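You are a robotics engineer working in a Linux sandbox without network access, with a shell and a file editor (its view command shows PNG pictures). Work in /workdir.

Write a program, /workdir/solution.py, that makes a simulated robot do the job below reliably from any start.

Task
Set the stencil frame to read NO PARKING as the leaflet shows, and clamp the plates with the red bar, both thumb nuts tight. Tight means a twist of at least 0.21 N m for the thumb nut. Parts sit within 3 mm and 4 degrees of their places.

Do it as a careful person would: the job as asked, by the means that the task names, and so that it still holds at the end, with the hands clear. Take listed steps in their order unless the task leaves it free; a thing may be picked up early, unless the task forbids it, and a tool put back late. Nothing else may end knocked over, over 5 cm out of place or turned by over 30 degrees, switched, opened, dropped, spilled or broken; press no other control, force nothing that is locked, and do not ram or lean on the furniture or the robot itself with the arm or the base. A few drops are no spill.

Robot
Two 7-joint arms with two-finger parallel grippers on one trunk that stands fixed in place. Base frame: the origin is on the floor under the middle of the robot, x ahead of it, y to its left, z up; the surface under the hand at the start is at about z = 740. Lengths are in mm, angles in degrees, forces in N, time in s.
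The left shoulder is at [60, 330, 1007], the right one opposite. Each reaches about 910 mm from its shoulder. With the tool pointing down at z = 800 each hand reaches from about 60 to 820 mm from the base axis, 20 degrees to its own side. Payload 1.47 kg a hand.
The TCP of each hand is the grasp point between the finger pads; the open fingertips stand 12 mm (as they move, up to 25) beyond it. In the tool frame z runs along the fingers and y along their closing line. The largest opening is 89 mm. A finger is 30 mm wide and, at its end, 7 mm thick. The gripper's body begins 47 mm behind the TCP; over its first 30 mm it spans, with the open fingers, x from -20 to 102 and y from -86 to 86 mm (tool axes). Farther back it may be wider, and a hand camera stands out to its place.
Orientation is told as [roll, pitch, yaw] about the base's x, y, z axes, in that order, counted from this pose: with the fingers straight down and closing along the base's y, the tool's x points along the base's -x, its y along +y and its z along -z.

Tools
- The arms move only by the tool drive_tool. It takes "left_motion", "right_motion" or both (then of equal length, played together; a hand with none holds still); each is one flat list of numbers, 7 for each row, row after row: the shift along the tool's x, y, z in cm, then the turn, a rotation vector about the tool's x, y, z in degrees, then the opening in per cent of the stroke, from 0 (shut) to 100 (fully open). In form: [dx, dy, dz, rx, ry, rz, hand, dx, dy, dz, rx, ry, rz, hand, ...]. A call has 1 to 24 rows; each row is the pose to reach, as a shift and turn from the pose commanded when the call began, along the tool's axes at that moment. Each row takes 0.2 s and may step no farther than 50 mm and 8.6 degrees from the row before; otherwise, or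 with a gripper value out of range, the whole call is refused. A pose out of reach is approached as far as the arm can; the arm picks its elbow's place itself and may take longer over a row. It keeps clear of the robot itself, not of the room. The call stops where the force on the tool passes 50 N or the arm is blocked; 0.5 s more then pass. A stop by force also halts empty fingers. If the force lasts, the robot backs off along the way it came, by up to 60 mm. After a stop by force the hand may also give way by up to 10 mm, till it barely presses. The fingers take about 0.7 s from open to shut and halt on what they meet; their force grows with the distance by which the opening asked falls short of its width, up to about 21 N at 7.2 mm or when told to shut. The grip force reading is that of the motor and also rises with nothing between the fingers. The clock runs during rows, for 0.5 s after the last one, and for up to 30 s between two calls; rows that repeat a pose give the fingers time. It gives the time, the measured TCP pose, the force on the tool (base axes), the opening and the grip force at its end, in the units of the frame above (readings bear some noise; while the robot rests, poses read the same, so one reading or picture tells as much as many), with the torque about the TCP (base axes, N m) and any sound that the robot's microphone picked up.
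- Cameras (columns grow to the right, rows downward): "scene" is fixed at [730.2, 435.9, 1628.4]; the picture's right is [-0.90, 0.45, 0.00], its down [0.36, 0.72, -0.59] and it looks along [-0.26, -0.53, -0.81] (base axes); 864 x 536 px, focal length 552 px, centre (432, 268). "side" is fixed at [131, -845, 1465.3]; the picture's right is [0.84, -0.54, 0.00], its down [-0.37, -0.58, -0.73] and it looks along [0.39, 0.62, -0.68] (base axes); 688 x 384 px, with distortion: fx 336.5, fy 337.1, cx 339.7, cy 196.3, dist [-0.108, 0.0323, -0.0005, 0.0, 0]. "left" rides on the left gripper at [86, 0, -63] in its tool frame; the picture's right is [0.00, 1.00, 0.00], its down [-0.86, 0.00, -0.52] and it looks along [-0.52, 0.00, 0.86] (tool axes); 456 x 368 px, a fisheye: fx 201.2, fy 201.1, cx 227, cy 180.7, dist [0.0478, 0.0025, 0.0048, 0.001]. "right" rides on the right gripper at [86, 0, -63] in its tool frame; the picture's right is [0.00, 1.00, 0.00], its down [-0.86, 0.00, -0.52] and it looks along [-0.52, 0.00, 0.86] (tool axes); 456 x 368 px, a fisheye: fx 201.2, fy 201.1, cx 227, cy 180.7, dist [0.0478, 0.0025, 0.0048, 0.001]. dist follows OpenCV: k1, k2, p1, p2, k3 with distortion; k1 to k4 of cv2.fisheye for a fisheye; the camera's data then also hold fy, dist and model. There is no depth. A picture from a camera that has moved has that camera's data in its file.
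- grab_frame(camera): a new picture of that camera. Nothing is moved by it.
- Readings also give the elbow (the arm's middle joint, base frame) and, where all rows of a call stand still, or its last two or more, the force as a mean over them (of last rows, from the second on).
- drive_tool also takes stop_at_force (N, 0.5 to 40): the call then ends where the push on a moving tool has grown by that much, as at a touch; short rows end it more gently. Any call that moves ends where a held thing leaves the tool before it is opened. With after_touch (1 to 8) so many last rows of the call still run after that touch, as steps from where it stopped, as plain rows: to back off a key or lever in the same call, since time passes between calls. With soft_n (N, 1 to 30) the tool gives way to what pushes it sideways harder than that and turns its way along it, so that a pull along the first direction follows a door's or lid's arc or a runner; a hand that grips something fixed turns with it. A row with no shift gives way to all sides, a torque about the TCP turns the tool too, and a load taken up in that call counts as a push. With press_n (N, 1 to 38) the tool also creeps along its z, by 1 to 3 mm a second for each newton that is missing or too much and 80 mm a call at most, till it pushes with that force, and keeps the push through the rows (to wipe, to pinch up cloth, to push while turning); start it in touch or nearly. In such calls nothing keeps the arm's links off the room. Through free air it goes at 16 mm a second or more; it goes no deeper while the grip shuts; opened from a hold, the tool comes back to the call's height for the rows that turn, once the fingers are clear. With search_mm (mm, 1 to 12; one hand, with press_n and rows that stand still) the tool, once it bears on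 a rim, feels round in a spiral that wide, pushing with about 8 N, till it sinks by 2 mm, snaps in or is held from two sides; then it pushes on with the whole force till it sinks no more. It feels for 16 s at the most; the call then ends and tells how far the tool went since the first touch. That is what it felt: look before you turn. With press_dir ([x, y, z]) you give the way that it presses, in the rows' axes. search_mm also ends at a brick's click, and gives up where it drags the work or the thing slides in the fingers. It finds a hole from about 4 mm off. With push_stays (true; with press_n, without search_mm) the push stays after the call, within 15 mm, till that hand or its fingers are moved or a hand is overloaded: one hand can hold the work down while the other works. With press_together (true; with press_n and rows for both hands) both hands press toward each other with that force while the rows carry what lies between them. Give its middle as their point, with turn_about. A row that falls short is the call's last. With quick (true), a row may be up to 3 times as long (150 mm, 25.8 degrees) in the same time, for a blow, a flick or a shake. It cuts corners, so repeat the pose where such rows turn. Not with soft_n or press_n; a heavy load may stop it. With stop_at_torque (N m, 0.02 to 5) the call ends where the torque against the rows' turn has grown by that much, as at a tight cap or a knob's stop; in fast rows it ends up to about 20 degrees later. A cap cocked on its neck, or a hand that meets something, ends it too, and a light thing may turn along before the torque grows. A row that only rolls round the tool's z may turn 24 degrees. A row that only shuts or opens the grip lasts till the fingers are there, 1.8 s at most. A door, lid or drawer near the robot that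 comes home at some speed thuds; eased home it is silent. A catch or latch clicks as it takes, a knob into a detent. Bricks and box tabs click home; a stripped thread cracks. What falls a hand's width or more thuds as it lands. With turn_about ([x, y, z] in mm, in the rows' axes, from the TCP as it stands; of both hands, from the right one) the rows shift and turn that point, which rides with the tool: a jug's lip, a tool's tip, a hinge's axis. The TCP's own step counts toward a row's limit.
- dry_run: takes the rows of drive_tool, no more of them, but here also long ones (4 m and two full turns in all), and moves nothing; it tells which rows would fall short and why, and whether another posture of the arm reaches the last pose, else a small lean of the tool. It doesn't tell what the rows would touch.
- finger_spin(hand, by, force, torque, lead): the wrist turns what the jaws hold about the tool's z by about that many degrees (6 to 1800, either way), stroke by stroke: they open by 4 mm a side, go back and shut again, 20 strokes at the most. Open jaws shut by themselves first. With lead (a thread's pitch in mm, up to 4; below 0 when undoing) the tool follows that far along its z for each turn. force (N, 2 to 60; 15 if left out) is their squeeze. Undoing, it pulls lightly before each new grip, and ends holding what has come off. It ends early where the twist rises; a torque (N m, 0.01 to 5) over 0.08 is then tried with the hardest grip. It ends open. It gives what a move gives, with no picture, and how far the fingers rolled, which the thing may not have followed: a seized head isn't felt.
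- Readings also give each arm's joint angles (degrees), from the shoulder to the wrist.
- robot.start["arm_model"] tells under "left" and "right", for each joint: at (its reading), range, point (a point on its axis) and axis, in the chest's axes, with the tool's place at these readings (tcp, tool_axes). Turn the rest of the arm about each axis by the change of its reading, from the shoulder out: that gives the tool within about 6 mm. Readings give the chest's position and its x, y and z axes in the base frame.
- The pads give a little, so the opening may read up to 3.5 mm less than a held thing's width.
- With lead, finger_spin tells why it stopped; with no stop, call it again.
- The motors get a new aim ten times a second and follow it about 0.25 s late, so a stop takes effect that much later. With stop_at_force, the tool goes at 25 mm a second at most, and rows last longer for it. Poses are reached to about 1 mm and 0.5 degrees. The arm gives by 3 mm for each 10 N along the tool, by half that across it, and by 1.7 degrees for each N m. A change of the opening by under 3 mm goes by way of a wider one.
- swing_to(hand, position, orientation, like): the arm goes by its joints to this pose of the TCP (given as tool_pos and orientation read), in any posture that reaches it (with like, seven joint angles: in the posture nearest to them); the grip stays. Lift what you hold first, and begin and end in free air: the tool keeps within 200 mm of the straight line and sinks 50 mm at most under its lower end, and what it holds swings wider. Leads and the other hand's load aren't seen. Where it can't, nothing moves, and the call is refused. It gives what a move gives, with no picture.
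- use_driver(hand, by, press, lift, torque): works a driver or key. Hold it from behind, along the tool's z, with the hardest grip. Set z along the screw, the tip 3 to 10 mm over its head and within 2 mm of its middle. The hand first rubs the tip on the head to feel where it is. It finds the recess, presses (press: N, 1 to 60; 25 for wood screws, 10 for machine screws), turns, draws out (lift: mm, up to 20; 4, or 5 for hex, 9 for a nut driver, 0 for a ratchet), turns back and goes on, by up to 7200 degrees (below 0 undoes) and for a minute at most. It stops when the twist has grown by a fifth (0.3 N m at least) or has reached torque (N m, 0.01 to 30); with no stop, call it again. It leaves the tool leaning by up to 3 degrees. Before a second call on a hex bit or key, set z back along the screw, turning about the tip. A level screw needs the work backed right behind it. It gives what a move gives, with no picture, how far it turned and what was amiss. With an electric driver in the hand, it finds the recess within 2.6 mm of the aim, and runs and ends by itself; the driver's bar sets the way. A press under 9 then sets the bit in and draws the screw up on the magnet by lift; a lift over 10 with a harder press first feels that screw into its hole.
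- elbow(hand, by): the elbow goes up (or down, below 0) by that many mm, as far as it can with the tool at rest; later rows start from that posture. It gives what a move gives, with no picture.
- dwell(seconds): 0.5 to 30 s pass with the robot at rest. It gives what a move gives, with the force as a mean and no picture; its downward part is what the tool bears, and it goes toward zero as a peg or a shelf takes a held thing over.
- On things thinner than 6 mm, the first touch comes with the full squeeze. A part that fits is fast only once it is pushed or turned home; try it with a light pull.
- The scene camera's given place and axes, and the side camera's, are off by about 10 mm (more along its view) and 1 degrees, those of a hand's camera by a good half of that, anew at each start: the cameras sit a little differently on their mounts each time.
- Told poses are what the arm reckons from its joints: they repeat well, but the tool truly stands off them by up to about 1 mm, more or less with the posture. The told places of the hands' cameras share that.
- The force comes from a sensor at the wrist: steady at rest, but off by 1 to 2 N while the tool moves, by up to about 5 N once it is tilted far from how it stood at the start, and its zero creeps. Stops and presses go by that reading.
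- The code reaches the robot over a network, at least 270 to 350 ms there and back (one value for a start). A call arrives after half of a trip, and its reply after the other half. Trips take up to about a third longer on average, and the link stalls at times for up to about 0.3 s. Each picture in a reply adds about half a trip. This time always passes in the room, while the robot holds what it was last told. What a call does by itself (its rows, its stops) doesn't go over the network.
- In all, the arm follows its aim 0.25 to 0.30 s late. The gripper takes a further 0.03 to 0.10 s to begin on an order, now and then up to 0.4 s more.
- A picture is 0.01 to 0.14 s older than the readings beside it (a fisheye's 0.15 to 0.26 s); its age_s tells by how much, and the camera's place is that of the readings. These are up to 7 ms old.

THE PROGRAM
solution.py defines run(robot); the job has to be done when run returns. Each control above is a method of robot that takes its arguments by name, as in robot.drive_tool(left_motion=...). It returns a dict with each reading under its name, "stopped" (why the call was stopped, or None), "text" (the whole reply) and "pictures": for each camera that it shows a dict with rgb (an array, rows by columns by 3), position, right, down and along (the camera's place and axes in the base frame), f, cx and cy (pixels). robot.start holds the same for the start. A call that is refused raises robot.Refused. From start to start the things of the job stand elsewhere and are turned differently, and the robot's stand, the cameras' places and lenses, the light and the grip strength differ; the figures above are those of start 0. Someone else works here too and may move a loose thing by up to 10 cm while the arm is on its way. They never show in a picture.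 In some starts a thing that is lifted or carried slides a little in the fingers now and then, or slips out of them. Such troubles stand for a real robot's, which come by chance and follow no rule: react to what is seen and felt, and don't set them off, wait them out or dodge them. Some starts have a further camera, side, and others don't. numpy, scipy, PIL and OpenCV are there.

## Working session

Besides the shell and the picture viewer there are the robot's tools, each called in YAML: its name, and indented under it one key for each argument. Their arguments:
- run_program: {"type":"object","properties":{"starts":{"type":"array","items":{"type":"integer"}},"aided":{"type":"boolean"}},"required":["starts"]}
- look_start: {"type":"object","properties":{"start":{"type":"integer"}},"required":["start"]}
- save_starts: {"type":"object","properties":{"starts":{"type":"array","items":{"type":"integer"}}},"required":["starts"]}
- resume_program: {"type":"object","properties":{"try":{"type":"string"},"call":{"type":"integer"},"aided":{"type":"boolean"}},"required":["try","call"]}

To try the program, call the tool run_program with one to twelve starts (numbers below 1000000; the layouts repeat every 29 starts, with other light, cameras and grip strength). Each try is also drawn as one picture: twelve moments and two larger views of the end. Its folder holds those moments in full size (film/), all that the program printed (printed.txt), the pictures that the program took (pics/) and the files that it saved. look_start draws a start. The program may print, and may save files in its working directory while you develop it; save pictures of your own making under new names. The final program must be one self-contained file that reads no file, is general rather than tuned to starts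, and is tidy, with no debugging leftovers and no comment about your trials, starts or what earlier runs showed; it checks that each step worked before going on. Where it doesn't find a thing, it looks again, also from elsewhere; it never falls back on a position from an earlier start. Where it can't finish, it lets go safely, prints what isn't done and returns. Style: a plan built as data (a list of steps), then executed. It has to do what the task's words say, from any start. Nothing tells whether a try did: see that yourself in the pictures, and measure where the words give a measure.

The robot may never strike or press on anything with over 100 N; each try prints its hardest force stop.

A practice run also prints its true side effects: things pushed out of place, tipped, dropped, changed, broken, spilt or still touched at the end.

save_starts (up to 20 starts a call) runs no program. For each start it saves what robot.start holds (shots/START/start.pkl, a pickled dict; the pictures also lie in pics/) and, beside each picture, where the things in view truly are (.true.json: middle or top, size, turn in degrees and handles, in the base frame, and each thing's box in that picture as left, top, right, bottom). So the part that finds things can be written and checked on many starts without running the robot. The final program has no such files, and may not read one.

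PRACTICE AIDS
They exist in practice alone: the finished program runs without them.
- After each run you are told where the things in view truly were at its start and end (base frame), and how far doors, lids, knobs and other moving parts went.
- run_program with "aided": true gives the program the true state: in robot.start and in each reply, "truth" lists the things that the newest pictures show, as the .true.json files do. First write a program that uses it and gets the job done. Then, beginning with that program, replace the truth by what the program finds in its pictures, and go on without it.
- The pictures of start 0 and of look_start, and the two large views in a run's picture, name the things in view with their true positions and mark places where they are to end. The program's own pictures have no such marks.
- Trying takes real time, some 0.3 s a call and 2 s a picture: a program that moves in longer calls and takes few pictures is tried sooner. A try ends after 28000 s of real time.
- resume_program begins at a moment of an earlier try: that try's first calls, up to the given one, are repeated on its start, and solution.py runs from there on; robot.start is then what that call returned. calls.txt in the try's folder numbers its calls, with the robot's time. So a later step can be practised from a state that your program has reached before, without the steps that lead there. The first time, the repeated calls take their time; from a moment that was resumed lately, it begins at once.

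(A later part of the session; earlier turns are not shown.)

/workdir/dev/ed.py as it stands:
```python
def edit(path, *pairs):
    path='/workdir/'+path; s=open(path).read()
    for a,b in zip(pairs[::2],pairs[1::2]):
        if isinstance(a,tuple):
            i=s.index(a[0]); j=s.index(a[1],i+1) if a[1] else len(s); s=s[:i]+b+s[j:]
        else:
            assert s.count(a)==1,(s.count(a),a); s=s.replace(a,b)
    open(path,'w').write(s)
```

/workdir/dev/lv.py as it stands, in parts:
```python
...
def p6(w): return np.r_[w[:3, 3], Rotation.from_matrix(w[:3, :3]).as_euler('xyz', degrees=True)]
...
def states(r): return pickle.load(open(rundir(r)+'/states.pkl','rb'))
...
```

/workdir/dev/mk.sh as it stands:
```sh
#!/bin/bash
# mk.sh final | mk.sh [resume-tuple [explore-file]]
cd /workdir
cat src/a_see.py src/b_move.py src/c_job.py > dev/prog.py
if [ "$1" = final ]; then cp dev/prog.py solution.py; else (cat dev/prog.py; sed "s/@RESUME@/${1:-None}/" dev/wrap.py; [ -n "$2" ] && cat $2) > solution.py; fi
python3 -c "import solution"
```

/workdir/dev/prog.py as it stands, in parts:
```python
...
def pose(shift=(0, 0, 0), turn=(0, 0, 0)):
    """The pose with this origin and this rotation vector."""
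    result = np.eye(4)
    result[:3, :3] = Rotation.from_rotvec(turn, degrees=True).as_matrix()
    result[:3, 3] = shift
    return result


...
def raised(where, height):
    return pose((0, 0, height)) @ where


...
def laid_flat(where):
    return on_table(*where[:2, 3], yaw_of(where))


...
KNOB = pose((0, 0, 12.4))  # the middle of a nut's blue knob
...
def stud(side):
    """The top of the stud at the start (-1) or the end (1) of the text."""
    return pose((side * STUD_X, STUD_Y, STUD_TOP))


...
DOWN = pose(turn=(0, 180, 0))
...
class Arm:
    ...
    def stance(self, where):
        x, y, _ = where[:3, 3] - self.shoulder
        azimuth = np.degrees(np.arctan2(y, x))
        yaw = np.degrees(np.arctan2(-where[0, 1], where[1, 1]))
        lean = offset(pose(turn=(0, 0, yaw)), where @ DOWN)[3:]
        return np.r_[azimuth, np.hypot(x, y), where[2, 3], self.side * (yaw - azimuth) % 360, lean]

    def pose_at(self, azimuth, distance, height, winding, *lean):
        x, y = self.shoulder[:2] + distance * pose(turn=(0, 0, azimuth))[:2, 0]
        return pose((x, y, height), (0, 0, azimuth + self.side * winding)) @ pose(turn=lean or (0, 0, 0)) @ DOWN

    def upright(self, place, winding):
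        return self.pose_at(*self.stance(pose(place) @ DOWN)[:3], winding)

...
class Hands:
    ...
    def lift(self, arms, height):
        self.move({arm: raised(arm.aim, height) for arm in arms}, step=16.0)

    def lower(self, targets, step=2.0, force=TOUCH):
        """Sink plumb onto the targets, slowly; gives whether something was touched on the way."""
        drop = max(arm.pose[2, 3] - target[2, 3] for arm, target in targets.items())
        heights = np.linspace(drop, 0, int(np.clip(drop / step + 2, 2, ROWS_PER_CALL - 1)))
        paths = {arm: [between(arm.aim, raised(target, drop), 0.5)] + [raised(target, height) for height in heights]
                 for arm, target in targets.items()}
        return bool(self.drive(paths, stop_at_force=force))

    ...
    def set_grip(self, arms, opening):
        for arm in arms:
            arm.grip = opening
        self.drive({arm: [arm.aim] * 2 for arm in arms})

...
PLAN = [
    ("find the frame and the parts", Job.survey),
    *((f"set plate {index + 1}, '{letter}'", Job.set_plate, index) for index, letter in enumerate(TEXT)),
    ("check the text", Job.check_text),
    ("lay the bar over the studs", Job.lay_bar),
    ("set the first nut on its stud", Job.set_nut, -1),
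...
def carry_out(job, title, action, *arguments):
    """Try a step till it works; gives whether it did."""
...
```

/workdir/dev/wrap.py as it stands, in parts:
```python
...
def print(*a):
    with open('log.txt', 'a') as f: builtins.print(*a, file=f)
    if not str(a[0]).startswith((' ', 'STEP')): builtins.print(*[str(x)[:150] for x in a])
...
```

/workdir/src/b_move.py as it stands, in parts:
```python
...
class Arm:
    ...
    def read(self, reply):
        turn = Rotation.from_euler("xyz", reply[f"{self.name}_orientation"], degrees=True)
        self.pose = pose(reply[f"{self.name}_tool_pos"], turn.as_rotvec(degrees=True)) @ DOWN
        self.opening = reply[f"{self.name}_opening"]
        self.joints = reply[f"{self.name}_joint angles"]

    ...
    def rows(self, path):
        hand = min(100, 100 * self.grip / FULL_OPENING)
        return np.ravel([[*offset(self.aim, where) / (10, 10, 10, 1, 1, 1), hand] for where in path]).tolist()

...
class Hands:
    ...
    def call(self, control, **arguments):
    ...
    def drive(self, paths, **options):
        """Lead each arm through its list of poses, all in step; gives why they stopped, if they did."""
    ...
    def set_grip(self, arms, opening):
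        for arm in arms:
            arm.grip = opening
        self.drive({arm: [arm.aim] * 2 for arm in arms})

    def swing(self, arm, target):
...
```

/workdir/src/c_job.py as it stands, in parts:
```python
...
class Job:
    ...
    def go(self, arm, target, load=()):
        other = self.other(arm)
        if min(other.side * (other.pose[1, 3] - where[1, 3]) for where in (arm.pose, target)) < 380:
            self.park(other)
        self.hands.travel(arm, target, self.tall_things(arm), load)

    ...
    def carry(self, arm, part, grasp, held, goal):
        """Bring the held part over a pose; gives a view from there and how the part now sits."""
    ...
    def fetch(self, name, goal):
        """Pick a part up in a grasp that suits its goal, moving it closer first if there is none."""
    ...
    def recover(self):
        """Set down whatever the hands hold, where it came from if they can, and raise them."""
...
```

```bash
cd /workdir; sed -n '/^dropped 0/,$p' runs/044_*/log.txt | grep -v "fit NUT\|miss \|view" | cut -c1-170 | head -95; cd dev; python3 - <<'E'
from lv import *
s=states('038_start381920')[14]; print(p6(s['leaflet']))
E
```

```text
dropped 0 86
  c237 t504.4 drive go>travel>follow l [522.5, 246.8, 831.8] [0.0, 0.4, 175.0] F[-0.7, -0.1, -0.6] T[0.01, -0.12, 0.01] o0.0/21.6 q[  46   51  -60   92 -132  -66  149] 
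the part is no longer in the fingers
  c239 t516.6 drive go>travel>unwind l [522.5, 246.7, 1000.4] [0.0, 0.3, 175.1] F[-0.6, 0.1, -0.9] T[-0.02, -0.1, 0.0] o42.1/0.1 q[  45   45  -69   73 -138  -88  156] 
  c240 t522.2 swing travel>unwind>swing l [400.1, 329.9, 1000.6] [-0.1, 0.1, 120.2] F[-0.5, 0.4, -0.3] T[-0.05, -0.08, 0.0] o42.1/0.1 q[  1 -27  -1 137   0  70 -59] 
  c241 t526.7 drive go>travel>follow l [522.5, 246.6, 824.4] [-0.2, 0.0, -115.0] F[-0.5, 0.4, -0.7] T[-0.06, -0.08, 0.01] o42.1/0.1 q[ -1  13  12 127  -4  41  78] 
  c243 t530.3 drive go>travel>follow l [522.5, 246.4, 815.5] [-0.1, 0.1, 174.7] F[-0.5, 0.1, -0.5] T[-0.02, -0.08, 0.01] o42.1/0.0 q[ -9  14  19 128  -8  39  10] 
  c245 t532.8 drive go>travel>follow l [522.3, 246.6, 909.8] [-0.1, 0.0, 174.8] F[-0.4, 0.4, -0.6] T[-0.04, -0.06, 0.01] o88.9/0.0 q[-10   4  20 122  -2  54   6] 
fetch 1: the part does not lie where it was seen
  c247 t536.6 drive go>travel>follow l [569.7, 204.9, 831.1] [-0.3, -0.1, -125.0] F[-0.7, 0.5, -1.0] T[-0.06, -0.11, 0.01] o42.1/0.1 q[ -1  21  16 114  -8  46  74] 
  c249 t540.3 drive go>travel>follow l [568.9, 204.4, 821.0] [0.1, -0.1, 165.0] F[-0.8, 0.2, -0.5] T[-0.03, -0.13, 0.01] o42.1/0.0 q[-11  24  26 114 -14  45   9] 
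  c251 t544.2 drive pick>take>lower l [569.2, 205.0, 776.9] [0.1, -0.1, 165.1] F[-0.5, 0.2, -0.7] T[-0.02, -0.08, 0.01] o42.1/0.0 q[ -9  29  24 115 -17  40  11] 
  c252 t545.7 drive pick>take>set_grip l [569.0, 205.1, 777.0] [0.1, -0.1, 165.1] F[-0.2, 0.3, -0.7] T[-0.03, -0.03, 0.02] o27.7/27.9 q[ -9  28  24 115 -17  40  11] 
  c253 t547.2 drive lift>move>follow l [568.7, 205.4, 822.4] [0.1, -0.1, 165.1] F[-0.5, 0.3, -1.2] T[-0.04, -0.09, 0.01] o27.7/28.0 q[-10  23  26 115 -14  45   8] 
  c254 t549.0 drive go>travel>follow l [527.7, 176.0, 827.7] [0.1, 0.0, 171.8] F[-0.4, 0.5, -1.0] T[-0.07, -0.06, 0.02] o27.7/27.9 q[ -8  17  27 122 -11  43  18] 
  c255 t550.4 drive act>set_grip l [527.7, 176.1, 827.7] [0.1, 0.0, 171.8] F[-0.7, 0.3, -0.8] T[-0.03, -0.11, 0.01] o44.3/0.3 q[ -8  17  27 122 -11  43  18] 
  c256 t552.2 drive act>set_grip l [527.7, 176.1, 827.7] [0.1, 0.0, 171.8] F[-0.6, 0.3, -0.7] T[-0.04, -0.1, 0.01] o0.0/22.4 q[ -8  17  27 122 -11  43  18] 
dropped 1 151
  c257 t553.7 drive go>travel>follow l [522.5, 247.2, 831.5] [0.0, 0.2, 174.7] F[-0.5, 0.2, -0.6] T[-0.02, -0.08, 0.01] o0.0/23.0 q[-14  12  24 127  -8  42  10] 
the part is no longer in the fingers
  c259 t566.8 drive go>travel>follow l [522.8, 247.8, 824.8] [-0.1, 0.0, -115.3] F[-1.0, 0.0, -0.7] T[0.0, -0.16, 0.01] o42.1/0.0 q[ -8  13  18 127  -6  41  79] 
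  c261 t570.4 drive go>travel>follow l [522.6, 247.0, 814.9] [-0.1, 0.2, 174.3] F[-0.8, 0.0, -0.7] T[0.0, -0.13, 0.01] o42.1/0.0 q[-16  15  26 128 -10  39  12] 
  c263 t573.0 drive go>travel>follow l [522.5, 247.1, 910.0] [0.0, 0.2, 174.5] F[-0.5, -0.2, -0.8] T[0.04, -0.08, 0.01] o88.9/0.0 q[-17   4  28 122  -2  54   6] 
fetch 2: the part does not lie where it was seen
  c265 t576.8 drive go>travel>follow l [527.9, 175.9, 847.9] [-0.3, 0.0, -125.1] F[-0.3, 0.3, -0.5] T[-0.05, -0.06, 0.01] o42.1/0.1 q[ -4  15  24 121  -8  46  79] 
  c267 t580.4 drive go>travel>follow l [527.6, 176.6, 837.3] [0.0, 0.1, 164.9] F[-0.6, 0.5, -0.8] T[-0.07, -0.09, 0.01] o42.1/0.1 q[-15  17  34 122 -14  45  13] 
  c269 t584.4 drive pick>take>lower l [527.8, 176.6, 793.6] [0.0, 0.0, 165.0] F[-0.3, 0.0, -0.8] T[0.0, -0.06, 0.01] o42.1/0.0 q[-12  23  31 123 -18  39  16] 
  c270 t585.9 drive pick>take>set_grip l [527.7, 176.7, 793.6] [0.0, 0.1, 165.0] F[-0.6, 0.3, -0.5] T[-0.04, -0.1, 0.01] o27.7/27.9 q[-12  23  31 123 -18  39  16] 
  c271 t587.5 drive lift>move>follow l [527.9, 176.9, 838.3] [0.1, 0.0, 165.0] F[-0.6, 0.3, -0.8] T[-0.03, -0.1, 0.01] o27.7/27.4 q[-14  17  34 122 -13  45  13] 
  c272 t589.5 drive go>travel>follow l [527.8, 250.0, 825.9] [-0.2, -29.9, 175.4] F[-0.8, -0.5, -0.9] T[0.07, -0.07, -0.01] o27.7/27.7 q[-14  38  28  92 -12  85  14] 
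  c273 t591.0 drive act>set_grip l [527.8, 250.0, 825.7] [-0.2, -29.9, 175.5] F[-0.7, -0.1, -0.4] T[0.03, -0.1, 0.01] o44.3/0.1 q[-14  38  28  92 -13  85  14] 
  c274 t592.6 drive act>set_grip l [527.9, 250.0, 825.7] [-0.2, -29.8, 175.5] F[-0.6, 0.1, -0.5] T[0.0, -0.08, 0.02] o0.0/22.9 q[-14  38  28  92 -13  85  14] 
   TEXT heard: thud, thud
dropped 2 217
  c275 t594.5 drive go>travel>follow l [522.3, 246.9, 831.6] [-0.1, 0.1, 174.8] F[-0.7, 0.1, -0.8] T[0.0, -0.11, 0.0] o0.0/22.6 q[-21  13  32 127 -11  42  13] 
the part is no longer in the fingers
  c277 t607.6 drive go>travel>follow l [522.3, 246.9, 825.1] [-0.1, -0.1, -115.3] F[-0.9, -0.3, -0.8] T[0.05, -0.14, 0.01] o41.8/0.1 q[-11  13  22 127  -7  41  80] 
  c279 t611.2 drive go>travel>follow l [522.4, 246.8, 814.6] [-0.1, 0.0, 174.7] F[-0.3, 0.1, -0.6] T[0.0, -0.05, 0.01] o41.8/0.0 q[-21  16  32 128 -13  40  14] 
  c281 t613.8 drive go>travel>follow l [522.4, 246.7, 909.5] [0.0, 0.1, 174.8] F[-0.6, 0.3, -1.1] T[-0.03, -0.1, 0.01] o88.9/0.1 q[-23   4  34 122  -3  54   7] 
fetch 3: the part does not lie where it was seen
  c283 t618.5 drive go>travel>follow l [384.9, -290.3, 816.1] [-0.1, 0.1, 119.9] F[-0.9, 0.5, -0.2] T[-0.06, -0.13, 0.0] o41.8/0.1 q[ 45  64  37  52 -35  73  15] 
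  c285 t622.2 drive pick>take>lower l [385.1, -288.9, 770.5] [-0.1, 0.1, 120.0] F[-0.5, 0.0, -0.7] T[0.02, -0.08, 0.01] o41.8/0.1 q[ 45  67  36  54 -36  68  16] 
  c286 t623.8 drive pick>take>set_grip l [385.3, -288.8, 770.9] [-0.1, 0.1, 120.0] F[-0.5, 0.2, -0.7] T[-0.02, -0.08, 0.0] o28.1/28.3 q[ 45  67  36  54 -36  68  16] 
  c287 t625.3 drive lift>move>follow l [385.0, -288.9, 814.8] [-0.1, 0.0, 120.0] F[-0.7, 0.6, -1.5] T[-0.05, -0.1, 0.0] o28.1/27.6 q[ 46  63  36  53 -34  73  15] 
  c288 t626.8 elbow go>travel>unwind l [385.5, -289.2, 816.2] [-0.1, 0.1, 120.0] F[-0.7, 0.2, -0.8] T[-0.02, -0.11, 0.01] o28.1/28.1 q[ 55  59  15  53 -14  69   8] 
   TEXT left hand out of reach, approached as far as the arm can: row 1
fetch 3: there is no free way for the left hand
  c289 t628.1 drive lift>move>follow l [385.4, -289.4, 817.9] [-0.1, 0.1, 120.0] F[-0.6, 0.2, -0.6] T[-0.02, -0.09, 0.0] o28.1/28.1 q[ 55  59  15  53 -14  69   8] 
  c290 t629.4 drive go>travel>follow l [385.2, -289.4, 816.4] [-0.1, 0.1, 120.0] F[-0.5, 0.0, -0.8] T[0.01, -0.08, 0.01] o28.1/27.5 q[ 55  59  15  53 -14  69   8] 
  c291 t635.1 drive recover>lower l [385.8, -290.1, 771.2] [0.0, 0.2, 120.0] F[-1.1, 1.3, 2.8] T[0.01, -0.06, 0.0] o28.1/27.9 q[ 55  62  14  55 -14  64   8] 
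  c292 t637.2 drive recover>set_grip l [385.9, -290.1, 771.2] [-0.1, 0.1, 120.0] F[-0.6, 0.3, -0.7] T[-0.03, -0.09, 0.01] o42.1/0.1 q[ 55  62  14  54 -14  64   8] 
  c293 t638.9 drive lift>move>follow l [385.4, -288.9, 826.4] [0.0, 0.1, 120.0] F[-1.0, 0.3, -0.8] T[-0.03, -0.15, 0.01] o42.1/0.2 q[ 55  58  15  53 -13  70   8] 
  c294 t640.2 drive go>travel>follow l [385.3, -288.9, 814.2] [-0.1, 0.1, 120.0] F[-0.3, 0.1, -1.1] T[0.0, -0.06, 0.01] o42.1/0.1 q[ 55  59  15  54 -14  69   8] 
  c296 t643.8 drive pick>take>lower l [386.2, -290.3, 769.9] [-0.1, 0.1, 120.0] F[-0.4, -0.1, -0.9] T[0.03, -0.06, 0.01] o42.1/0.0 q[ 55  63  14  54 -14  64   8] 
  c297 t645.3 drive pick>take>set_grip l [386.3, -290.5, 770.2] [0.0, 0.2, 120.0] F[-0.5, 0.1, 0.9] T[0.01, -0.09, 0.01] o28.1/27.9 q[ 55  63  14  54 -14  64   8] 
  c298 t646.8 drive lift>move>follow l [385.7, -290.1, 814.4] [0.0, 0.1, 120.0] F[-0.7, -0.2, -1.2] T[0.04, -0.11, 0.0] o28.1/28.2 q[ 55  59  15  53 -13  69   8] 
fetch 3: there is no free way for the left hand
  c299 t648.1 drive lift>move>follow l [386.0, -290.5, 816.7] [-0.1, 0.1, 120.0] F[-0.4, 0.4, -0.9] T[-0.05, -0.06, 0.01] o28.1/27.9 q[ 55  59  15  53 -13  69   8] 
  c300 t649.5 drive go>travel>follow l [386.1, -290.5, 815.4] [-0.1, 0.1, 120.0] F[-0.4, 0.7, -1.2] T[-0.1, -0.08, 0.0] o28.1/28.2 q[ 55  59  14  53 -13  69   8] 
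  c301 t655.2 drive recover>lower l [386.2, -291.1, 770.1] [0.0, 0.2, 120.0] F[-0.8, 0.6, 2.0] T[0.0, -0.06, 0.01] o28.1/27.9 q[ 55  63  14  54 -14  64   8] 
  c302 t656.6 drive recover>set_grip l [386.2, -290.3, 767.5] [0.0, 0.2, 120.0] F[-0.3, 0.2, -1.0] T[-0.03, -0.06, 0.01] o42.1/0.1 q[ 55  63  14  54 -14  64   8] 
  c303 t658.3 drive lift>move>follow l [385.5, -290.3, 829.4] [0.0, 0.2, 120.0] F[-0.3, -0.2, -1.1] T[0.05, -0.05, 0.01] o42.1/0.1 q[ 55  58  14  52 -13  71   8] 
  c304 t659.6 drive go>travel>follow l [386.8, -290.8, 814.9] [0.0, 0.1, 120.0] F[-0.7, 0.5, -0.7] T[-0.05, -0.11, 0.01] o42.1/0.1 q[ 55  60  14  52 -13  69   8] 
  c306 t663.3 drive pick>take>lower l [386.5, -290.9, 769.3] [0.0, 0.0, 120.0] F[-0.9, 0.0, -1.0] T[0.0, -0.15, 0.01] o42.1/0.0 q[ 55  63  14  54 -14  65   8] 
  c307 t664.8 drive pick>take>set_grip l [386.4, -291.0, 769.6] [0.0, 0.1, 120.0] F[-0.8, 0.4, -0.9] T[-0.05, -0.13, 0.01] o28.1/28.0 q[ 55  63  14  54 -14  65   8] 
  c308 t666.2 drive lift>move>follow l [386.4, -290.4, 814.6] [0.0, 0.0, 120.0] F[-0.5, 0.2, -0.8] T[-0.02, -0.08, 0.01] o28.1/28.1 q[ 55  60  14  52 -13  69   7] 
fetch 3: there is no free way for the left hand
  c309 t667.6 drive lift>move>follow l [386.4, -291.6, 816.4] [0.0, 0.1, 120.0] F[-0.7, 0.0, -1.1] T[0.01, -0.12, 0.0] o28.1/28.1 q[ 56  60  14  52 -13  70   7] 
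  c310 t668.8 drive go>travel>follow l [386.6, -290.7, 814.3] [0.0, 0.1, 120.0] F[-0.6, 0.4, -0.8] T[-0.04, -0.11, 0.0] o28.1/28.1 q[ 55  60  14  52 -13  69   7] 
  c311 t674.6 drive recover>lower l [386.9, -290.9, 769.5] [0.0, 0.2, 120.0] F[-0.3, 0.0, 1.3] T[-0.03, -0.07, 0.01] o28.1/28.1 q[ 55  63  14  54 -14  64   8] 
  c312 t676.0 drive recover>set_grip l [386.3, -290.4, 768.0] [0.1, 0.0, 120.0] F[-0.6, 0.0, -0.9] T[0.0, -0.1, 0.01] o42.1/0.1 q[ 55  63  14  54 -14  64   8] 
  c313 t677.7 drive lift>move>follow l [386.2, -290.7, 829.7] [0.1, 0.0, 119.9] F[-0.5, 0.1, -0.8] T[0.0, -0.08, 0.01] o42.1/0.1 q[ 56  59  14  51 -13  71   7] 
  c314 t679.0 drive go>travel>follow l [387.2, -290.3, 814.3] [0.1, -0.1, 120.0] F[-1.0, 0.4, -0.6] T[-0.06, -0.17, 0.01] o42.1/0.2 q[ 55  60  14  52 -13  70   7] 
  c316 t682.7 drive pick>take>lower l [386.8, -290.6, 770.0] [0.1, 0.0, 120.0] F[-1.0, 0.3, -0.6] T[-0.05, -0.16, 0.02] o42.1/0.3 q[ 56  63  14  54 -13  65   8] 
  c317 t684.5 drive pick>take>set_grip l [386.9, -290.5, 770.1] [0.1, 0.0, 120.0] F[-0.6, 0.3, -0.7] T[-0.04, -0.09, 0.01] o28.1/28.0 q[ 55  63  14  54 -13  65   8] 
  c318 t686.0 drive lift>move>follow l [387.0, -290.9, 814.3] [0.1, 0.0, 119.9] F[-0.8, 0.2, -0.9] T[-0.03, -0.14, 0.01] o28.1/27.8 q[ 56  60  14  52 -13  70   7] 
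fetch 3: there is no free way for the left hand
  c319 t687.3 drive lift>move>follow l [386.8, -290.9, 817.0] [0.1, 0.0, 120.0] F[-0.6, 0.3, -1.2] T[-0.04, -0.1, 0.0] o28.1/27.7 q[ 56  60  14  52 -13  70   7] 
  c320 t688.6 drive go>travel>follow l [386.9, -291.1, 814.8] [0.1, 0.0, 120.0] F[-0.7, -0.1, -0.8] T[0.03, -0.11, 0.0] o28.1/28.0 q[ 56  60  14  52 -13  70   7] 
  c321 t694.3 drive recover>lower l [387.3, -291.4, 770.2] [0.1, 0.0, 120.0] F[-1.4, 1.6, 2.6] T[-0.06, -0.11, 0.01] o28.1/28.0 q[ 56  63  14  53 -13  65   7] 
  c322 t695.8 drive recover>set_grip l [387.1, -291.0, 768.1] [0.1, 0.0, 120.0] F[-0.7, -0.1, -0.8] T[0.01, -0.12, 0.0] o42.1/0.1 q[ 56  63  14  53 -13  65   7] 
  c323 t697.5 drive lift>move>follow l [387.0, -291.3, 829.9] [0.2, 0.0, 119.9] F[-0.9, -0.4, -0.8] T[0.06, -0.14, 0.0] o42.1/0.2 q[ 56  59  14  51 -12  71   7] 
  c324 t698.8 drive go>travel>follow l [387.2, -290.9, 814.6] [0.1, 0.0, 120.0] F[-0.6, 0.4, -0.7] T[-0.06, -0.1, 0.01] o42.1/0.1 q[ 56  60  14  52 -13  70   7] 
  c326 t702.5 drive pick>take>lower l [387.9, -291.3, 769.6] [0.1, 0.0, 120.0] F[-0.6, 0.3, -0.6] T[-0.03, -0.1, 0.01] o42.1/0.1 q[ 56  63  13  53 -13  65   7] 
  c327 t703.9 drive pick>take>set_grip l [387.8, -291.3, 769.7] [0.1, 0.0, 120.0] F[-0.6, 0.5, -0.7] T[-0.06, -0.11, 0.0] o28.1/27.6 q[ 56  63  13  53 -13  65   7] 
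  c328 t705.4 drive lift>move>follow l [387.0, -292.1, 815.2] [0.2, 0.0, 119.9] F[-0.8, -0.1, -0.5] T[0.0, -0.13, 0.01] o28.1/27.4 q[ 56  60  14  51 -12  70   7] 
fetch 3: there is no free way for the left hand
  c329 t706.8 drive lift>move>follow l [387.6, -292.1, 817.2] [0.1, 0.0, 120.0] F[-0.8, 0.5, -1.2] T[-0.07, -0.14, 0.0] o28.1/28.1 q[ 56  60  14  51 -12  70   7] 
  c330 t708.0 drive go>travel>follow l [388.6, -291.8, 814.4] [0.1, 0.0, 120.0] F[-0.7, 0.1, -0.8] T[0.0, -0.11, 0.0] o28.1/27.8 q[ 56  60  14  51 -12  70   7] 
  c331 t714.0 drive recover>lower l [388.5, -291.3, 769.7] [0.1, 0.0, 120.0] F[-0.5, 0.1, -0.1] T[-0.04, -0.09, 0.01] o28.1/27.1 q[ 56  63  13  53 -13  65   7] STOP stopp
  c332 t715.5 drive recover>set_grip l [388.5, -291.3, 769.6] [0.1, 0.0, 120.0] F[-0.6, 0.1, -0.5] T[-0.01, -0.09, 0.01] o42.1/0.1 q[ 56  63  13  53 -13  65   7] 
  c333 t717.2 drive lift>move>follow l [388.4, -292.1, 829.2] [0.2, 0.0, 119.9] F[-0.9, 0.3, -1.1] T[-0.03, -0.13, 0.0] o42.1/0.0 q[ 56  60  14  50 -12  72   7] 
  c334 t718.6 drive go>travel>follow l [387.3, -291.3, 814.6] [0.1, 0.0, 120.0] F[-0.8, 0.2, -0.7] T[-0.02, -0.13, 0.01] o42.1/0.0 q[ 56  60  14  51 -12  70   7] 
  c336 t722.3 drive pick>take>lower l [388.5, -291.4, 770.1] [0.1, 0.0, 120.0] F[-0.7, 0.2, -1.0] T[-0.03, -0.12, 0.0] o42.1/0.1 q[ 56  63  13  53 -13  65   7] 
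  c337 t723.8 drive pick>take>set_grip l [388.4, -291.4, 770.1] [0.1, 0.0, 120.0] F[-0.5, 0.2, -0.7] T[-0.02, -0.08, 0.0] o28.1/27.7 q[ 56  63  13  53 -13  65   7] 
[795.62 -29.1  744.49  60.92   0.58 -89.04]
```

```bash
cd /workdir; sed -n '1,3p;236,240p' runs/043_*/calls.txt | cut -c1-150; wc -l runs/043_*/calls.txt; cat > dev/x9.py <<'E'
def explore(job):
    job.loose[0].pose = laid_flat(job.frame @ stud(-1))
    print('STEP 14 x'); print('result',carry_out(job,*PLAN[13]))
TRIES = 10
E
dev/mk.sh "('038_start381920',14)" dev/x9.py; python3 -m pyflakes dev/prog.py 2>&1 | head; awk 'length>120{print FILENAME": "FNR}' src/*.py
```

```text
1 2.0 s swing_to
2 3.8 s swing_to
3 4.1 s grab_frame
236 502.6 s drive_tool
237 505.3 s drive_tool
238 505.6 s grab_frame
239 517.2 s drive_tool
240 523.1 s swing_to
313 runs/043_start381920/calls.txt
python3.13: No module named pyflakes
```

resume_program:
  try: "043_start381920"
  call: 238

```text
start 381920: the program ran to its end; ended at 594 s after 24 calls; force stops 0; side effects: none; picture: runs/045_start381920/film.png
truly, at the start (base frame, mm): stencil frame middle [551.0, -25.0, 758.0], turned -91.0 degrees; letter n plate middle [716.0, 386.0, 750.0], turned -101.0 degrees; letter o plate middle [672.0, -121.0, 750.0], turned -92.0 degrees; blank plate middle [715.0, 286.0, 750.0], turned -157.0 degrees; letter p plate middle [469.0, 338.0, 750.0], turned 61.0 degrees; letter a plate middle [684.0, -227.0, 750.0], turned -58.0 degrees; letter r plate middle [545.0, 500.0, 750.0], turned -70.0 degrees; letter k plate middle [730.0, 47.0, 750.0], turned -73.0 degrees; letter i plate middle [542.0, -413.0, 750.0], turned 44.0 degrees; letter n plate middle [756.0, -381.0, 750.0], turned -12.0 degrees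; letter g plate middle [719.0, -44.0, 750.0], turned -103.0 degrees; clamp bar middle [441.0, -19.0, 748.0], turned -90.0 degrees; thumb nut middle [611.0, 340.0, 749.0], turned 146.0 degrees; thumb nut middle [386.0, -290.0, 749.0], turned -27.0 degrees
truly, at the end (base frame, mm): stencil frame middle [550.0, -25.0, 758.0], turned -91.0 degrees; letter n plate middle [556.0, 205.0, 755.0], turned -92.0 degrees; letter o plate middle [554.0, 154.0, 755.0], turned -91.0 degrees; blank plate middle [554.0, 102.0, 755.0], turned -92.0 degrees; letter p plate middle [552.0, 51.0, 755.0], turned -91.0 degrees; letter a plate middle [550.0, 0.0, 755.0], turned -91.0 degrees; letter r plate middle [550.0, -50.0, 755.0], turned -91.0 degrees; letter k plate middle [549.0, -102.0, 755.0], turned -91.0 degrees; letter i plate middle [547.0, -153.0, 755.0], turned -91.0 degrees; letter n plate middle [546.0, -203.0, 755.0], turned -91.0 degrees; letter g plate middle [545.0, -254.0, 755.0], turned -91.0 degrees; clamp bar middle [516.0, -24.0, 755.0], turned -91.0 degrees; thumb nut middle [523.0, 247.0, 777.0], turned -144.0 degrees; thumb nut middle [386.0, -290.0, 749.0], turned -27.0 degrees
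set the first nut on its stud: the part does not lie where it was seen
result True
```

```bash
cd /workdir; grep -v "miss \|fit NUT 0.[0-6]" runs/045_*/log.txt | cut -c1-150 | sed -n 9,22p; cat > dev/x9.py <<'E'
def explore(job):
    job.loose[0].pose = laid_flat(job.frame @ stud(-1))
    def act(job):
        arm, nut, grasp, held, goal = job.fetch("nut", job.frame @ stud(-1))
        tool = pose((0,0,0),(0,0,-129)) @ pose(turn=(0,55,0)) @ DOWN
        tool[:3, 3] += np.array((552,196,772)) - (tool @ held @ KNOB)[:3, 3]
        job.go(arm, arm.upright((552,196,850),270))
        job.go(arm, arm.pose_at(*arm.stance(raised(tool,40))+(0,0,0,30,0,0,0)))
        job.go(arm, raised(tool,30))
        job.hands.lower({arm: raised(tool,-12)})
        job.hands.set_grip([arm], 36); job.hands.lift([arm],45); job.hands.set_grip([arm], 0)
        try: job.carry(arm, nut, grasp, held, raised(goal, -20))
        except Trouble as t: print(t); job.recover()
    carry_out(job,'prep',act)
    print('STEP 14 x'); print('result',carry_out(job,*PLAN[13]))
TRIES = 9
E
dev/mk.sh "('038_start381920',14)" dev/x9.py
```

```text
  c219 view 2 left look_round
set the first nut on its stud: the part does not lie where it was seen
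  c220 t538.1 drive go>travel>follow l [566.4, 204.1, 831.3] [-0.2, 0.0, -110.0] F[-0.8, 0.0, -0.7] T[-0.01, -0.13, 0.01] o42.1/0.0 q[ -1  21  16 115 
  c221 view 3 left pick
  c222 t541.7 drive go>travel>follow l [566.5, 204.0, 821.5] [0.1, 0.1, 179.9] F[-0.6, -0.1, -0.7] T[0.02, -0.1, 0.02] o42.1/0.1 q[-10  23  25 115 -14
  c223 view 4 left pick
   fit NUT 0.85 d[-0.21  0.54  0.47 -0.01 -0.01 -0.  ] at[566.46 204.77 746.98  -0.01  -0.01   0.  ]
   fit NUT 0.84 d[ 1.46  2.49  2.19  5.05 -2.34 -0.  ] at[568.13 206.72 748.7    5.06  -2.34  -0.11]
   fit NUT 0.85 d[ 1.46  2.49  2.2   5.03 -2.32 -0.  ] at[568.13 206.72 748.71   5.03  -2.32  -0.1 ]
   fit NUT 0.84 d[ 1.43  2.5   2.19  5.08 -2.25 -0.01] at[568.1  206.73 748.7    5.08  -2.24  -0.11]
   fit NUT 0.84 d[ 1.65  1.96  1.72  5.08 -2.28  0.  ] at[568.11 206.72 748.7    5.07  -2.28  -0.1 ]
   fit NUT 0.84 d[ 1.65  1.97  1.71  5.12 -2.27 -0.  ] at[568.11 206.73 748.69   5.11  -2.27  -0.1 ]
   fit NUT 0.84 d[ 1.66  1.95  1.72  5.06 -2.3  -0.01] at[568.12 206.72 748.7    5.05  -2.3   -0.11]
   fit NUT 0.85 d[-0.21  0.55  0.47 -0.01 -0.01 -0.  ] at[566.45 204.77 746.97  -0.01  -0.01   0.  ]
```

resume_program:
  try: "043_start381920"
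  call: 238

```text
start 381920: the program ran to its end; ended at 745 s after 83 calls; force stops 0; side effects: none; picture: runs/046_start381920/film.png
truly, at the start (base frame, mm): stencil frame middle [551.0, -25.0, 758.0], turned -91.0 degrees; letter n plate middle [716.0, 386.0, 750.0], turned -101.0 degrees; letter o plate middle [672.0, -121.0, 750.0], turned -92.0 degrees; blank plate middle [715.0, 286.0, 750.0], turned -157.0 degrees; letter p plate middle [469.0, 338.0, 750.0], turned 61.0 degrees; letter a plate middle [684.0, -227.0, 750.0], turned -58.0 degrees; letter r plate middle [545.0, 500.0, 750.0], turned -70.0 degrees; letter k plate middle [730.0, 47.0, 750.0], turned -73.0 degrees; letter i plate middle [542.0, -413.0, 750.0], turned 44.0 degrees; letter n plate middle [756.0, -381.0, 750.0], turned -12.0 degrees; letter g plate middle [719.0, -44.0, 750.0], turned -103.0 degrees; clamp bar middle [441.0, -19.0, 748.0], turned -90.0 degrees; thumb nut middle [611.0, 340.0, 749.0], turned 146.0 degrees; thumb nut middle [386.0, -290.0, 749.0], turned -27.0 degrees
truly, at the end (base frame, mm): stencil frame middle [551.0, -25.0, 758.0], turned -91.0 degrees; letter n plate middle [556.0, 205.0, 755.0], turned -91.0 degrees; letter o plate middle [555.0, 154.0, 755.0], turned -92.0 degrees; blank plate middle [554.0, 102.0, 755.0], turned -92.0 degrees; letter p plate middle [553.0, 51.0, 755.0], turned -91.0 degrees; letter a plate middle [551.0, 0.0, 755.0], turned -91.0 degrees; letter r plate middle [551.0, -50.0, 755.0], turned -92.0 degrees; letter k plate middle [549.0, -102.0, 755.0], turned -91.0 degrees; letter i plate middle [547.0, -153.0, 755.0], turned -91.0 degrees; letter n plate middle [546.0, -203.0,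 755.0], turned -91.0 degrees; letter g plate middle [545.0, -254.0, 755.0], turned -91.0 degrees; clamp bar middle [517.0, -23.0, 755.0], turned -92.0 degrees; thumb nut middle [523.0, 247.0, 777.0], turned 68.0 degrees; thumb nut middle [386.0, -290.0, 749.0], turned -27.0 degrees
prep: the part does not lie where it was seen
the part is no longer in the fingers
set the first nut on its stud: the part does not lie where it was seen
set the first nut on its stud: the part does not lie where it was seen
set the first nut on its stud: the left arm fell short
set the first nut on its stud: the part does not lie where it was seen
result True
```

```bash
cd /workdir; sed -n '/^STEP 14/,$p' runs/046_*/log.txt | grep -v "miss \|fit NUT 0.[0-6]\|view" | uniq -w 12 | cut -c1-200 | head -70
```

```text
STEP 14 x
  c236 t582.9 drive go>travel>follow l [522.1, 246.8, 825.3] [-0.1, -0.2, -115.1] F[-0.5, 0.1, -0.6] T[-0.02, -0.08, 0.01] o41.8/0.1 q[  4  12   6 127  -2  41  76] 
  c238 t586.5 drive go>travel>follow l [522.4, 246.9, 815.2] [-0.2, -0.1, 174.9] F[-1.1, 0.2, -0.7] T[-0.02, -0.17, 0.01] o41.8/0.0 q[ -4  14  14 128  -6  39   9] 
  c240 t589.1 drive go>travel>follow l [522.7, 247.1, 910.5] [-0.2, -0.2, 175.0] F[-0.6, 0.4, -1.0] T[-0.04, -0.09, 0.01] o88.6/0.1 q[ -4   4  15 122  -1  54   6] 
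set the first nut on its stud: the part does not lie where it was seen
  c242 t595.0 drive go>travel>follow l [544.3, 189.1, 822.4] [0.0, -5.2, 123.0] F[-0.8, 0.5, -0.4] T[-0.06, -0.12, 0.01] o42.1/0.2 q[ -1  21  19 115 -14  50 -30] 
  c244 t598.6 drive go>travel>follow l [544.2, 189.9, 812.5] [0.0, -5.1, 53.1] F[-0.7, 0.2, -0.7] T[0.0, -0.12, 0.0] o42.1/0.1 q[-13  21  32 121 -24  42 -92] 
   fit NUT 0.94 d[ 8.26  8.81  3.12 -1.23  1.32 -0.02] at[557.42 205.03 754.46  56.29 -31.69 -17.09]
set the first nut on its stud: the part does not lie where it was seen
  c246 t600.8 drive lift>move>follow l [543.8, 189.5, 829.7] [0.0, -5.1, 53.2] F[-1.0, 0.3, -0.7] T[-0.03, -0.17, -0.02] o42.1/0.2 q[-14  19  33 120 -22  44 -93] 
  c247 t607.2 drive go>travel>follow l [550.1, 195.5, 834.9] [0.1, -0.7, -128.7] F[-0.5, 0.5, -0.9] T[-0.06, -0.07, 0.01] o40.0/0.1 q[  9  17   7 118  -2  45  68] 
  c248 t608.7 drive go>travel>follow l [550.7, 196.0, 835.1] [0.0, 0.0, -110.1] F[-0.5, 0.2, -0.2] T[-0.02, -0.07, 0.0] o40.0/0.1 q[ 12  17   4 118  -2  45  86] 
  c250 t612.3 drive go>travel>follow l [550.8, 196.3, 825.0] [0.0, 0.0, 179.8] F[-0.1, 0.0, -0.8] T[0.01, -0.02, 0.01] o40.0/0.1 q[  3  19  13 118  -6  43  20] 
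  c252 t621.9 drive pick>take>lower l [550.5, 196.6, 779.7] [-1.8, 0.7, -179.3] F[-0.6, 0.5, -0.4] T[-0.05, -0.1, 0.0] o40.0/0.1 q[  5  24  11 120 -11  37  24] 
  c253 t623.5 drive pick>take>set_grip l [554.1, 196.6, 787.5] [-1.6, 1.3, -179.2] F[-1.3, 1.4, 10.1] T[0.0, -0.1, -0.02] o15.1/28.0 q[  5  23  11 119 -10  37  24] 
  c254 t625.0 drive lift>move>follow l [550.8, 196.3, 824.5] [-1.8, 0.7, -179.3] F[-0.8, 0.6, -0.9] T[-0.07, -0.13, 0.0] o13.0/27.9 q[  4  19  12 119  -8  43  23] 
set the first nut on its stud: the left arm fell short
  c255 t626.1 drive lift>move>follow l [551.1, 196.6, 832.9] [-1.8, 0.7, -179.3] F[-0.8, 0.4, -1.4] T[-0.04, -0.13, 0.0] o13.0/28.0 q[  4  18  12 118  -8  44  22] 
  c256 t628.0 drive go>travel>unwind l [550.6, 197.3, 1000.1] [-1.8, 0.7, -179.3] F[-0.4, 0.3, -1.2] T[-0.03, -0.08, 0.0] o13.0/27.9 q[  4   6  13 104  -4  70  18] 
  c257 t630.6 swing travel>unwind>swing l [400.3, 330.3, 1000.1] [0.2, 0.0, 120.0] F[-0.5, 0.1, -0.8] T[0.0, -0.09, 0.01] o13.0/27.7 q[  1 -26  -1 137   0  70 -60] 
  c258 t633.7 drive go>travel>follow l [554.1, 196.1, 832.5] [-1.5, 1.3, -179.3] F[-0.5, -0.1, -0.8] T[0.03, -0.08, 0.0] o13.0/27.9 q[  7  18   9 118  -7  43  21] 
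  c259 t638.1 drive recover>lower l [554.4, 195.8, 792.4] [-1.5, 1.3, -179.3] F[-0.7, 0.4, -0.7] T[-0.04, -0.12, 0.0] o13.0/28.2 q[  8  22   8 119  -8  38  22] STOP stopped in row 18 (left hand): touc
  c260 t639.6 drive recover>set_grip l [554.4, 195.7, 792.4] [-1.5, 1.3, -179.3] F[-0.9, 0.3, -0.9] T[-0.04, -0.14, 0.0] o26.6/0.0 q[  8  22   8 119  -8  38  22] 
  c261 t641.1 drive lift>move>follow l [553.7, 196.3, 830.0] [-1.5, 1.4, -179.3] F[-0.4, 0.6, -0.7] T[-0.07, -0.06, 0.0] o26.6/0.0 q[  7  18   9 118  -7  43  21] 
  c262 t645.0 drive go>travel>follow l [558.5, 195.5, 835.1] [0.1, 0.0, -124.9] F[-0.7, 0.3, -1.3] T[-0.03, -0.11, 0.01] o40.0/0.0 q[ 14  18   2 116  -1  45  71] 
  c264 t648.6 drive go>travel>follow l [558.4, 195.7, 824.4] [-0.1, 0.2, 164.9] F[-0.4, 0.2, -1.1] T[-0.02, -0.07, 0.01] o40.0/0.1 q[  4  20  12 117  -6  44   4] 
set the first nut on its stud: the part does not lie where it was seen
  c266 t657.1 drive lift>move>follow l [558.6, 195.7, 830.7] [-0.1, 0.2, 165.0] F[-0.6, 0.0, -0.7] T[0.0, -0.1, 0.0] o40.0/0.1 q[  4  19  12 117  -6  44   4] 
  c267 t660.2 drive go>travel>follow l [559.5, 182.5, 831.8] [0.1, -35.2, 157.1] F[-0.7, 0.0, -0.8] T[0.04, -0.09, 0.01] o42.1/0.0 q[ 12  50  10  66  -9 100  -1] 
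  c269 t663.8 drive go>travel>follow l [559.1, 182.3, 822.2] [0.2, -35.1, 86.9] F[-0.8, 0.5, -0.5] T[0.03, -0.14, -0.04] o42.1/0.0 q[ 15  33  17 100 -42  73 -41] 
   fit NUT 0.84 d[-0.14 -0.18  0.86  2.4   6.04 -0.  ] at[560.44 205.41 761.08  89.83 -28.28   3.62]
  c271 t668.0 drive pick>take>lower l [562.0, 181.8, 778.2] [0.1, -33.9, 93.3] F[-0.5, -0.1, -0.8] T[0.12, -0.11, -0.01] o42.1/0.0 q[ 16  39  15  97 -40  71 -36] 
  c272 t669.5 drive pick>take>set_grip l [562.0, 181.7, 778.4] [0.1, -33.9, 93.3] F[-0.8, 0.0, 0.0] T[0.07, -0.13, -0.03] o28.1/27.5 q[ 16  39  15  97 -40  71 -36] 
  c273 t671.0 drive lift>move>follow l [561.3, 182.0, 822.4] [0.1, -33.9, 93.3] F[-0.7, 0.5, -1.0] T[0.05, -0.12, -0.02] o28.1/28.2 q[ 15  35  16  96 -38  75 -38] 
  c274 t676.8 drive go>travel>follow l [571.2, 301.3, 813.0] [-0.1, 43.3, -113.1] F[-0.4, 0.3, -0.6] T[0.06, -0.1, -0.03] o28.1/27.7 q[ 39  24 -23 122 -52  45 126] 
  c275 t678.5 drive go>travel>follow l [569.5, 318.5, 811.8] [0.0, 55.2, -89.9] F[-0.7, 0.3, -1.0] T[0.12, -0.12, -0.04] o28.1/27.9 q[ 41  38 -23 105 -40  68 135] 
  c276 t680.3 drive stand_up>move>follow l [570.1, 318.2, 781.5] [0.0, 54.9, -90.0] F[-0.4, 0.1, -0.9] T[0.1, -0.11, -0.02] o28.1/28.6 q[ 40  42 -22 104 -40  65 137] 
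  c277 t683.7 drive fetch>stand_up>lower l [570.7, 318.3, 766.2] [0.0, 54.7, -89.9] F[-0.4, 0.2, -0.1] T[0.06, -0.11, -0.01] o28.1/28.4 q[ 40  44 -22 103 -39  64 137] STOP stopped in row 13 (left hand
  c278 t685.2 drive stand_up>let_go>set_grip l [570.6, 318.4, 766.3] [0.0, 54.7, -89.9] F[-0.5, 0.1, -0.2] T[0.07, -0.11, -0.02] o42.1/0.1 q[ 40  44 -22 103 -39  64 137] 
  c279 t686.7 drive lift>move>follow l [569.8, 318.9, 811.0] [-0.1, 54.7, -90.0] F[-0.6, -0.1, -0.8] T[0.16, -0.12, -0.04] o42.1/0.2 q[ 41  38 -23 105 -40  67 135] 
  c280 t690.2 drive go>travel>follow l [570.7, 334.5, 815.3] [0.0, -0.1, -151.8] F[-0.5, -0.2, -0.5] T[0.03, -0.1, 0.0] o42.1/0.1 q[ -2  20   1 118   0  42  28] 
   fit NUT 0.97 d[-1.05 -0.81  0.03 -0.    0.    0.  ] at[ 571.21  335.64  740.03   -0.      0.   -151.64]
  c282 t694.0 drive pick>take>lower l [571.5, 336.0, 769.8] [0.0, -0.1, -151.8] F[-0.9, 0.3, -0.7] T[-0.04, -0.15, 0.01] o42.1/0.1 q[ -1  25   1 119   0  36  28] 
  c283 t695.4 drive pick>take>set_grip l [571.4, 336.0, 769.8] [0.0, 0.0, -151.8] F[-0.8, 0.5, -0.7] T[-0.07, -0.13, 0.01] o27.7/28.3 q[ -1  25   1 119   0  36  28] 
  c284 t696.9 drive lift>move>follow l [570.9, 336.0, 815.1] [0.0, 0.0, -151.8] F[-0.8, 0.1, -0.9] T[0.0, -0.13, 0.0] o27.7/28.0 q[ -1  20   1 118   0  42  28] 
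  c285 t699.8 drive go>travel>follow l [522.8, 247.1, 830.4] [0.0, 0.2, 174.9] F[-0.6, 0.1, -0.6] T[0.0, -0.09, 0.01] o27.7/28.3 q[  2  12   9 127  -3  41   7] 
   fit NUT 0.95 d[ 0.47 -0.23  0.    0.14 -0.69  0.  ] at[522.07 247.42 800.59   0.13  -0.52 175.03]
   fit BAR 0.94 d[-1.71 -1.11 -0.14 -0.01 -0.08 -0.44] at[514.64 -22.43 746.36  -0.01  -0.08 -91.84]
   fit FRAME 0.81 d[ 0.36 -0.04 -0.42  0.01 -0.15  0.09] at[548.87 -23.89 739.58   0.01  -0.15 -91.75]
  c287 t702.6 drive thread_nut>move>follow l [523.1, 247.3, 812.8] [-0.1, 0.7, 174.9] F[-0.8, 0.2, -0.8] T[-0.02, -0.13, 0.01] o27.7/27.9 q[  2  14   8 128  -4  38   8] 
  c288 t706.2 drive set_nut>thread_nut>lower l [523.1, 247.3, 804.8] [-0.1, 0.7, 174.9] F[-0.8, 0.4, -0.3] T[-0.06, -0.06, 0.0] o27.7/27.8 q[  2  15   8 129  -4  36   8] STOP stopped in row 14 (left h
  c289 t708.8 drive set_nut>thread_nut>press l [522.9, 247.2, 798.7] [-0.1, 0.6, 174.9] F[-7.9, 1.0, 9.0] T[-0.01, 0.0, 0.01] o27.4/27.8 q[  2  15   8 129  -4  36   8] 
  c290 t738.2 finge set_nut>thread_nut>spin l [522.5, 246.6, 797.3] [-1.8, -0.1, 84.4] F[-0.8, 0.3, -0.5] T[-0.04, -0.13, 0.01] o41.0/0.0 q[-17  17  27 130 -14  34 -75] 
   TEXT fingers rolled: 450.0 | strokes: 4
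  c291 t739.5 drive thread_nut>let_go>set_grip l [522.5, 246.6, 797.2] [-1.8, -0.1, 84.4] F[-0.7, 0.3, -0.8] T[-0.04, -0.12, 0.0] o41.0/0.1 q[-17  17  27 130 -14  34 -75] 
  c292 t741.0 drive lift>move>follow l [523.2, 246.7, 842.4] [-1.8, -0.1, 84.4] F[-0.9, 0.5, -1.5] T[-0.06, -0.15, 0.0] o41.0/0.0 q[-18  11  29 128  -8  41 -79] 
  c293 t744.5 drive go>travel>follow l [522.7, 247.2, 823.9] [-0.2, -0.3, 175.2] F[-0.8, 0.0, -1.1] T[0.01, -0.12, 0.0] o41.0/0.0 q[ -7  13  17 127  -6  41  10] 
   fit BAR 0.97 d[-1.47 -1.42 -0.1  -0.01 -0.08 -0.5 ] at[514.32 -22.66 746.4   -0.01  -0.08 -91.9 ]
   fit FRAME 0.80 d[-0.02  0.14 -0.16  0.01 -0.14  0.11] at[548.75 -23.79 739.84   0.01  -0.14 -91.8 ]
   fit NUT 1.00 d[ 0.01 -0.36 -0.28  0.07 -0.06 -0.  ] at[523.   247.85 768.65   0.07  -0.06  -0.  ]
result True
```

```bash
cd /workdir/dev; python3 - <<'E'
from ed import edit
edit('src/b_move.py',
'''        self.drive({arm: [arm.aim] * 2 for arm in arms})
''','''        self.call("drive_tool", **{f"{arm.name}_motion": arm.rows([arm.aim] * 2) for arm in arms})
''')
E
cd ..; dev/mk.sh final; python3 - <<'E'
import ast,re,collections
s=open('/workdir/solution.py').read(); t=ast.parse(s)
names=set()
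for n in ast.walk(t):
    if isinstance(n,(ast.FunctionDef,ast.ClassDef)): names.add(n.name)
    elif isinstance(n,ast.Name) and isinstance(n.ctx,ast.Store): names.add(n.id)
    elif isinstance(n,ast.alias): names.add(n.asname or n.name)
c=collections.Counter(re.findall(r'\w+',s)); print([n for n in names if c[n]<2]); print(max(map(len,s.split('\n'))),s.count('\n'))
E
cat dev/t14.py | head -30; (cd dev; time timeout 500 python3 t14.py 2>&1 | tail -32 | cut -c1-170)
```

```text
[]
120 1604
from lv import *
from truth import truth
from multiprocessing import Pool
def one(d):
    r=d.split('/')[-1]
    L=load(r); S=states(r); s=S[2]; V=[mk(e,s['mounts'][e['name']=='right']) for e in L if e['who']=='survey']
    screens=[(s['leaflet'],LEAFLET.boxes),(s['frame'],FRAME.screens)]
    n=int(r.split('start')[1])%29; T=truth(n); out=[r]
    for k in (29,58,87,116):
        try: T+=[t for t in truth(n+k) if not any(u['name']==t['name'] and norm(np.subtract(u['centre'],t['centre']))<25 for u in T)]
        except Exception: pass
    P=find_plates(V,screens)+find_nuts(V,screens)+find_bar(V,screens)
    out.append(''.join(sorted(p.name[0] for p in P)))
    for p in P:
        t=min(T,key=lambda t: norm(p.pose[:2,3]-t['centre'][:2])); w=on_table(*t['centre'][:2],t['yaw']); o=offset(w,p.pose)
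        if norm(o[:3])>4 or tilt_of(p.pose)>3: out.append(f"\n   {p.name}/{t['name']} {o[:3]} {tilt_of(p.pose):.0f}")
    return ' '.join(out)
if __name__=='__main__':
    for r in Pool(2).imap(one,sorted(glob.glob('/workdir/runs/'+(sys.argv[1] if sys.argv[1:] else '01[014]')+'*'))): print(r)
010_start10  AGIKNNOPRbnn
010_start24  AGIKNNOPRbnn
010_start28  AGIKNNOPRbnn
011_start10  AGIKNNOPRbnn
011_start14  AGIKNNOPRbnn
011_start17  AGIKNNOPRbnn
011_start2  AGIKNNOPRbnn
011_start21  AGIKNNOPRbnn
011_start24  AGIKNNOPRbnn
011_start28  AGIKNNOPRbnn 
   A/letter a plate [4.49 3.4  1.73] 3
011_start5  AGIKNNOPRbnn
014_start1  AGIKNNOPRbnn
014_start11  AGIKNNOPRbnn 
   O/letter o plate [-2.75 -1.06  0.91] 4
014_start12  AGIKNNOPRbnn
014_start13  AGIKNNOPRbnn
014_start17  AGIKNNOPRbnn
014_start3  AGIKNNOPRbnn
014_start4  AGIKNNOPRbnn
014_start5  AGIKNNOPRbnn
014_start6  AGIKNNOPRbnn
014_start7  AGIKNNOPRbnn 
   P/letter p plate [ 0.17 -0.9   2.86] 5
014_start8  AGIKNNOPRbnn
014_start9  AGIKNNOPRbnn 
   P/letter p plate [ 0.77 -0.3  -0.76] 4
real	2m58.471s
user	5m41.594s
sys	0m5.016s
```

```bash
cd /workdir; cp solution.py bak/final_047.py; cp -r src bak/src_047; cmp solution.py dev/prog.py
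```

```text
(no output)
```

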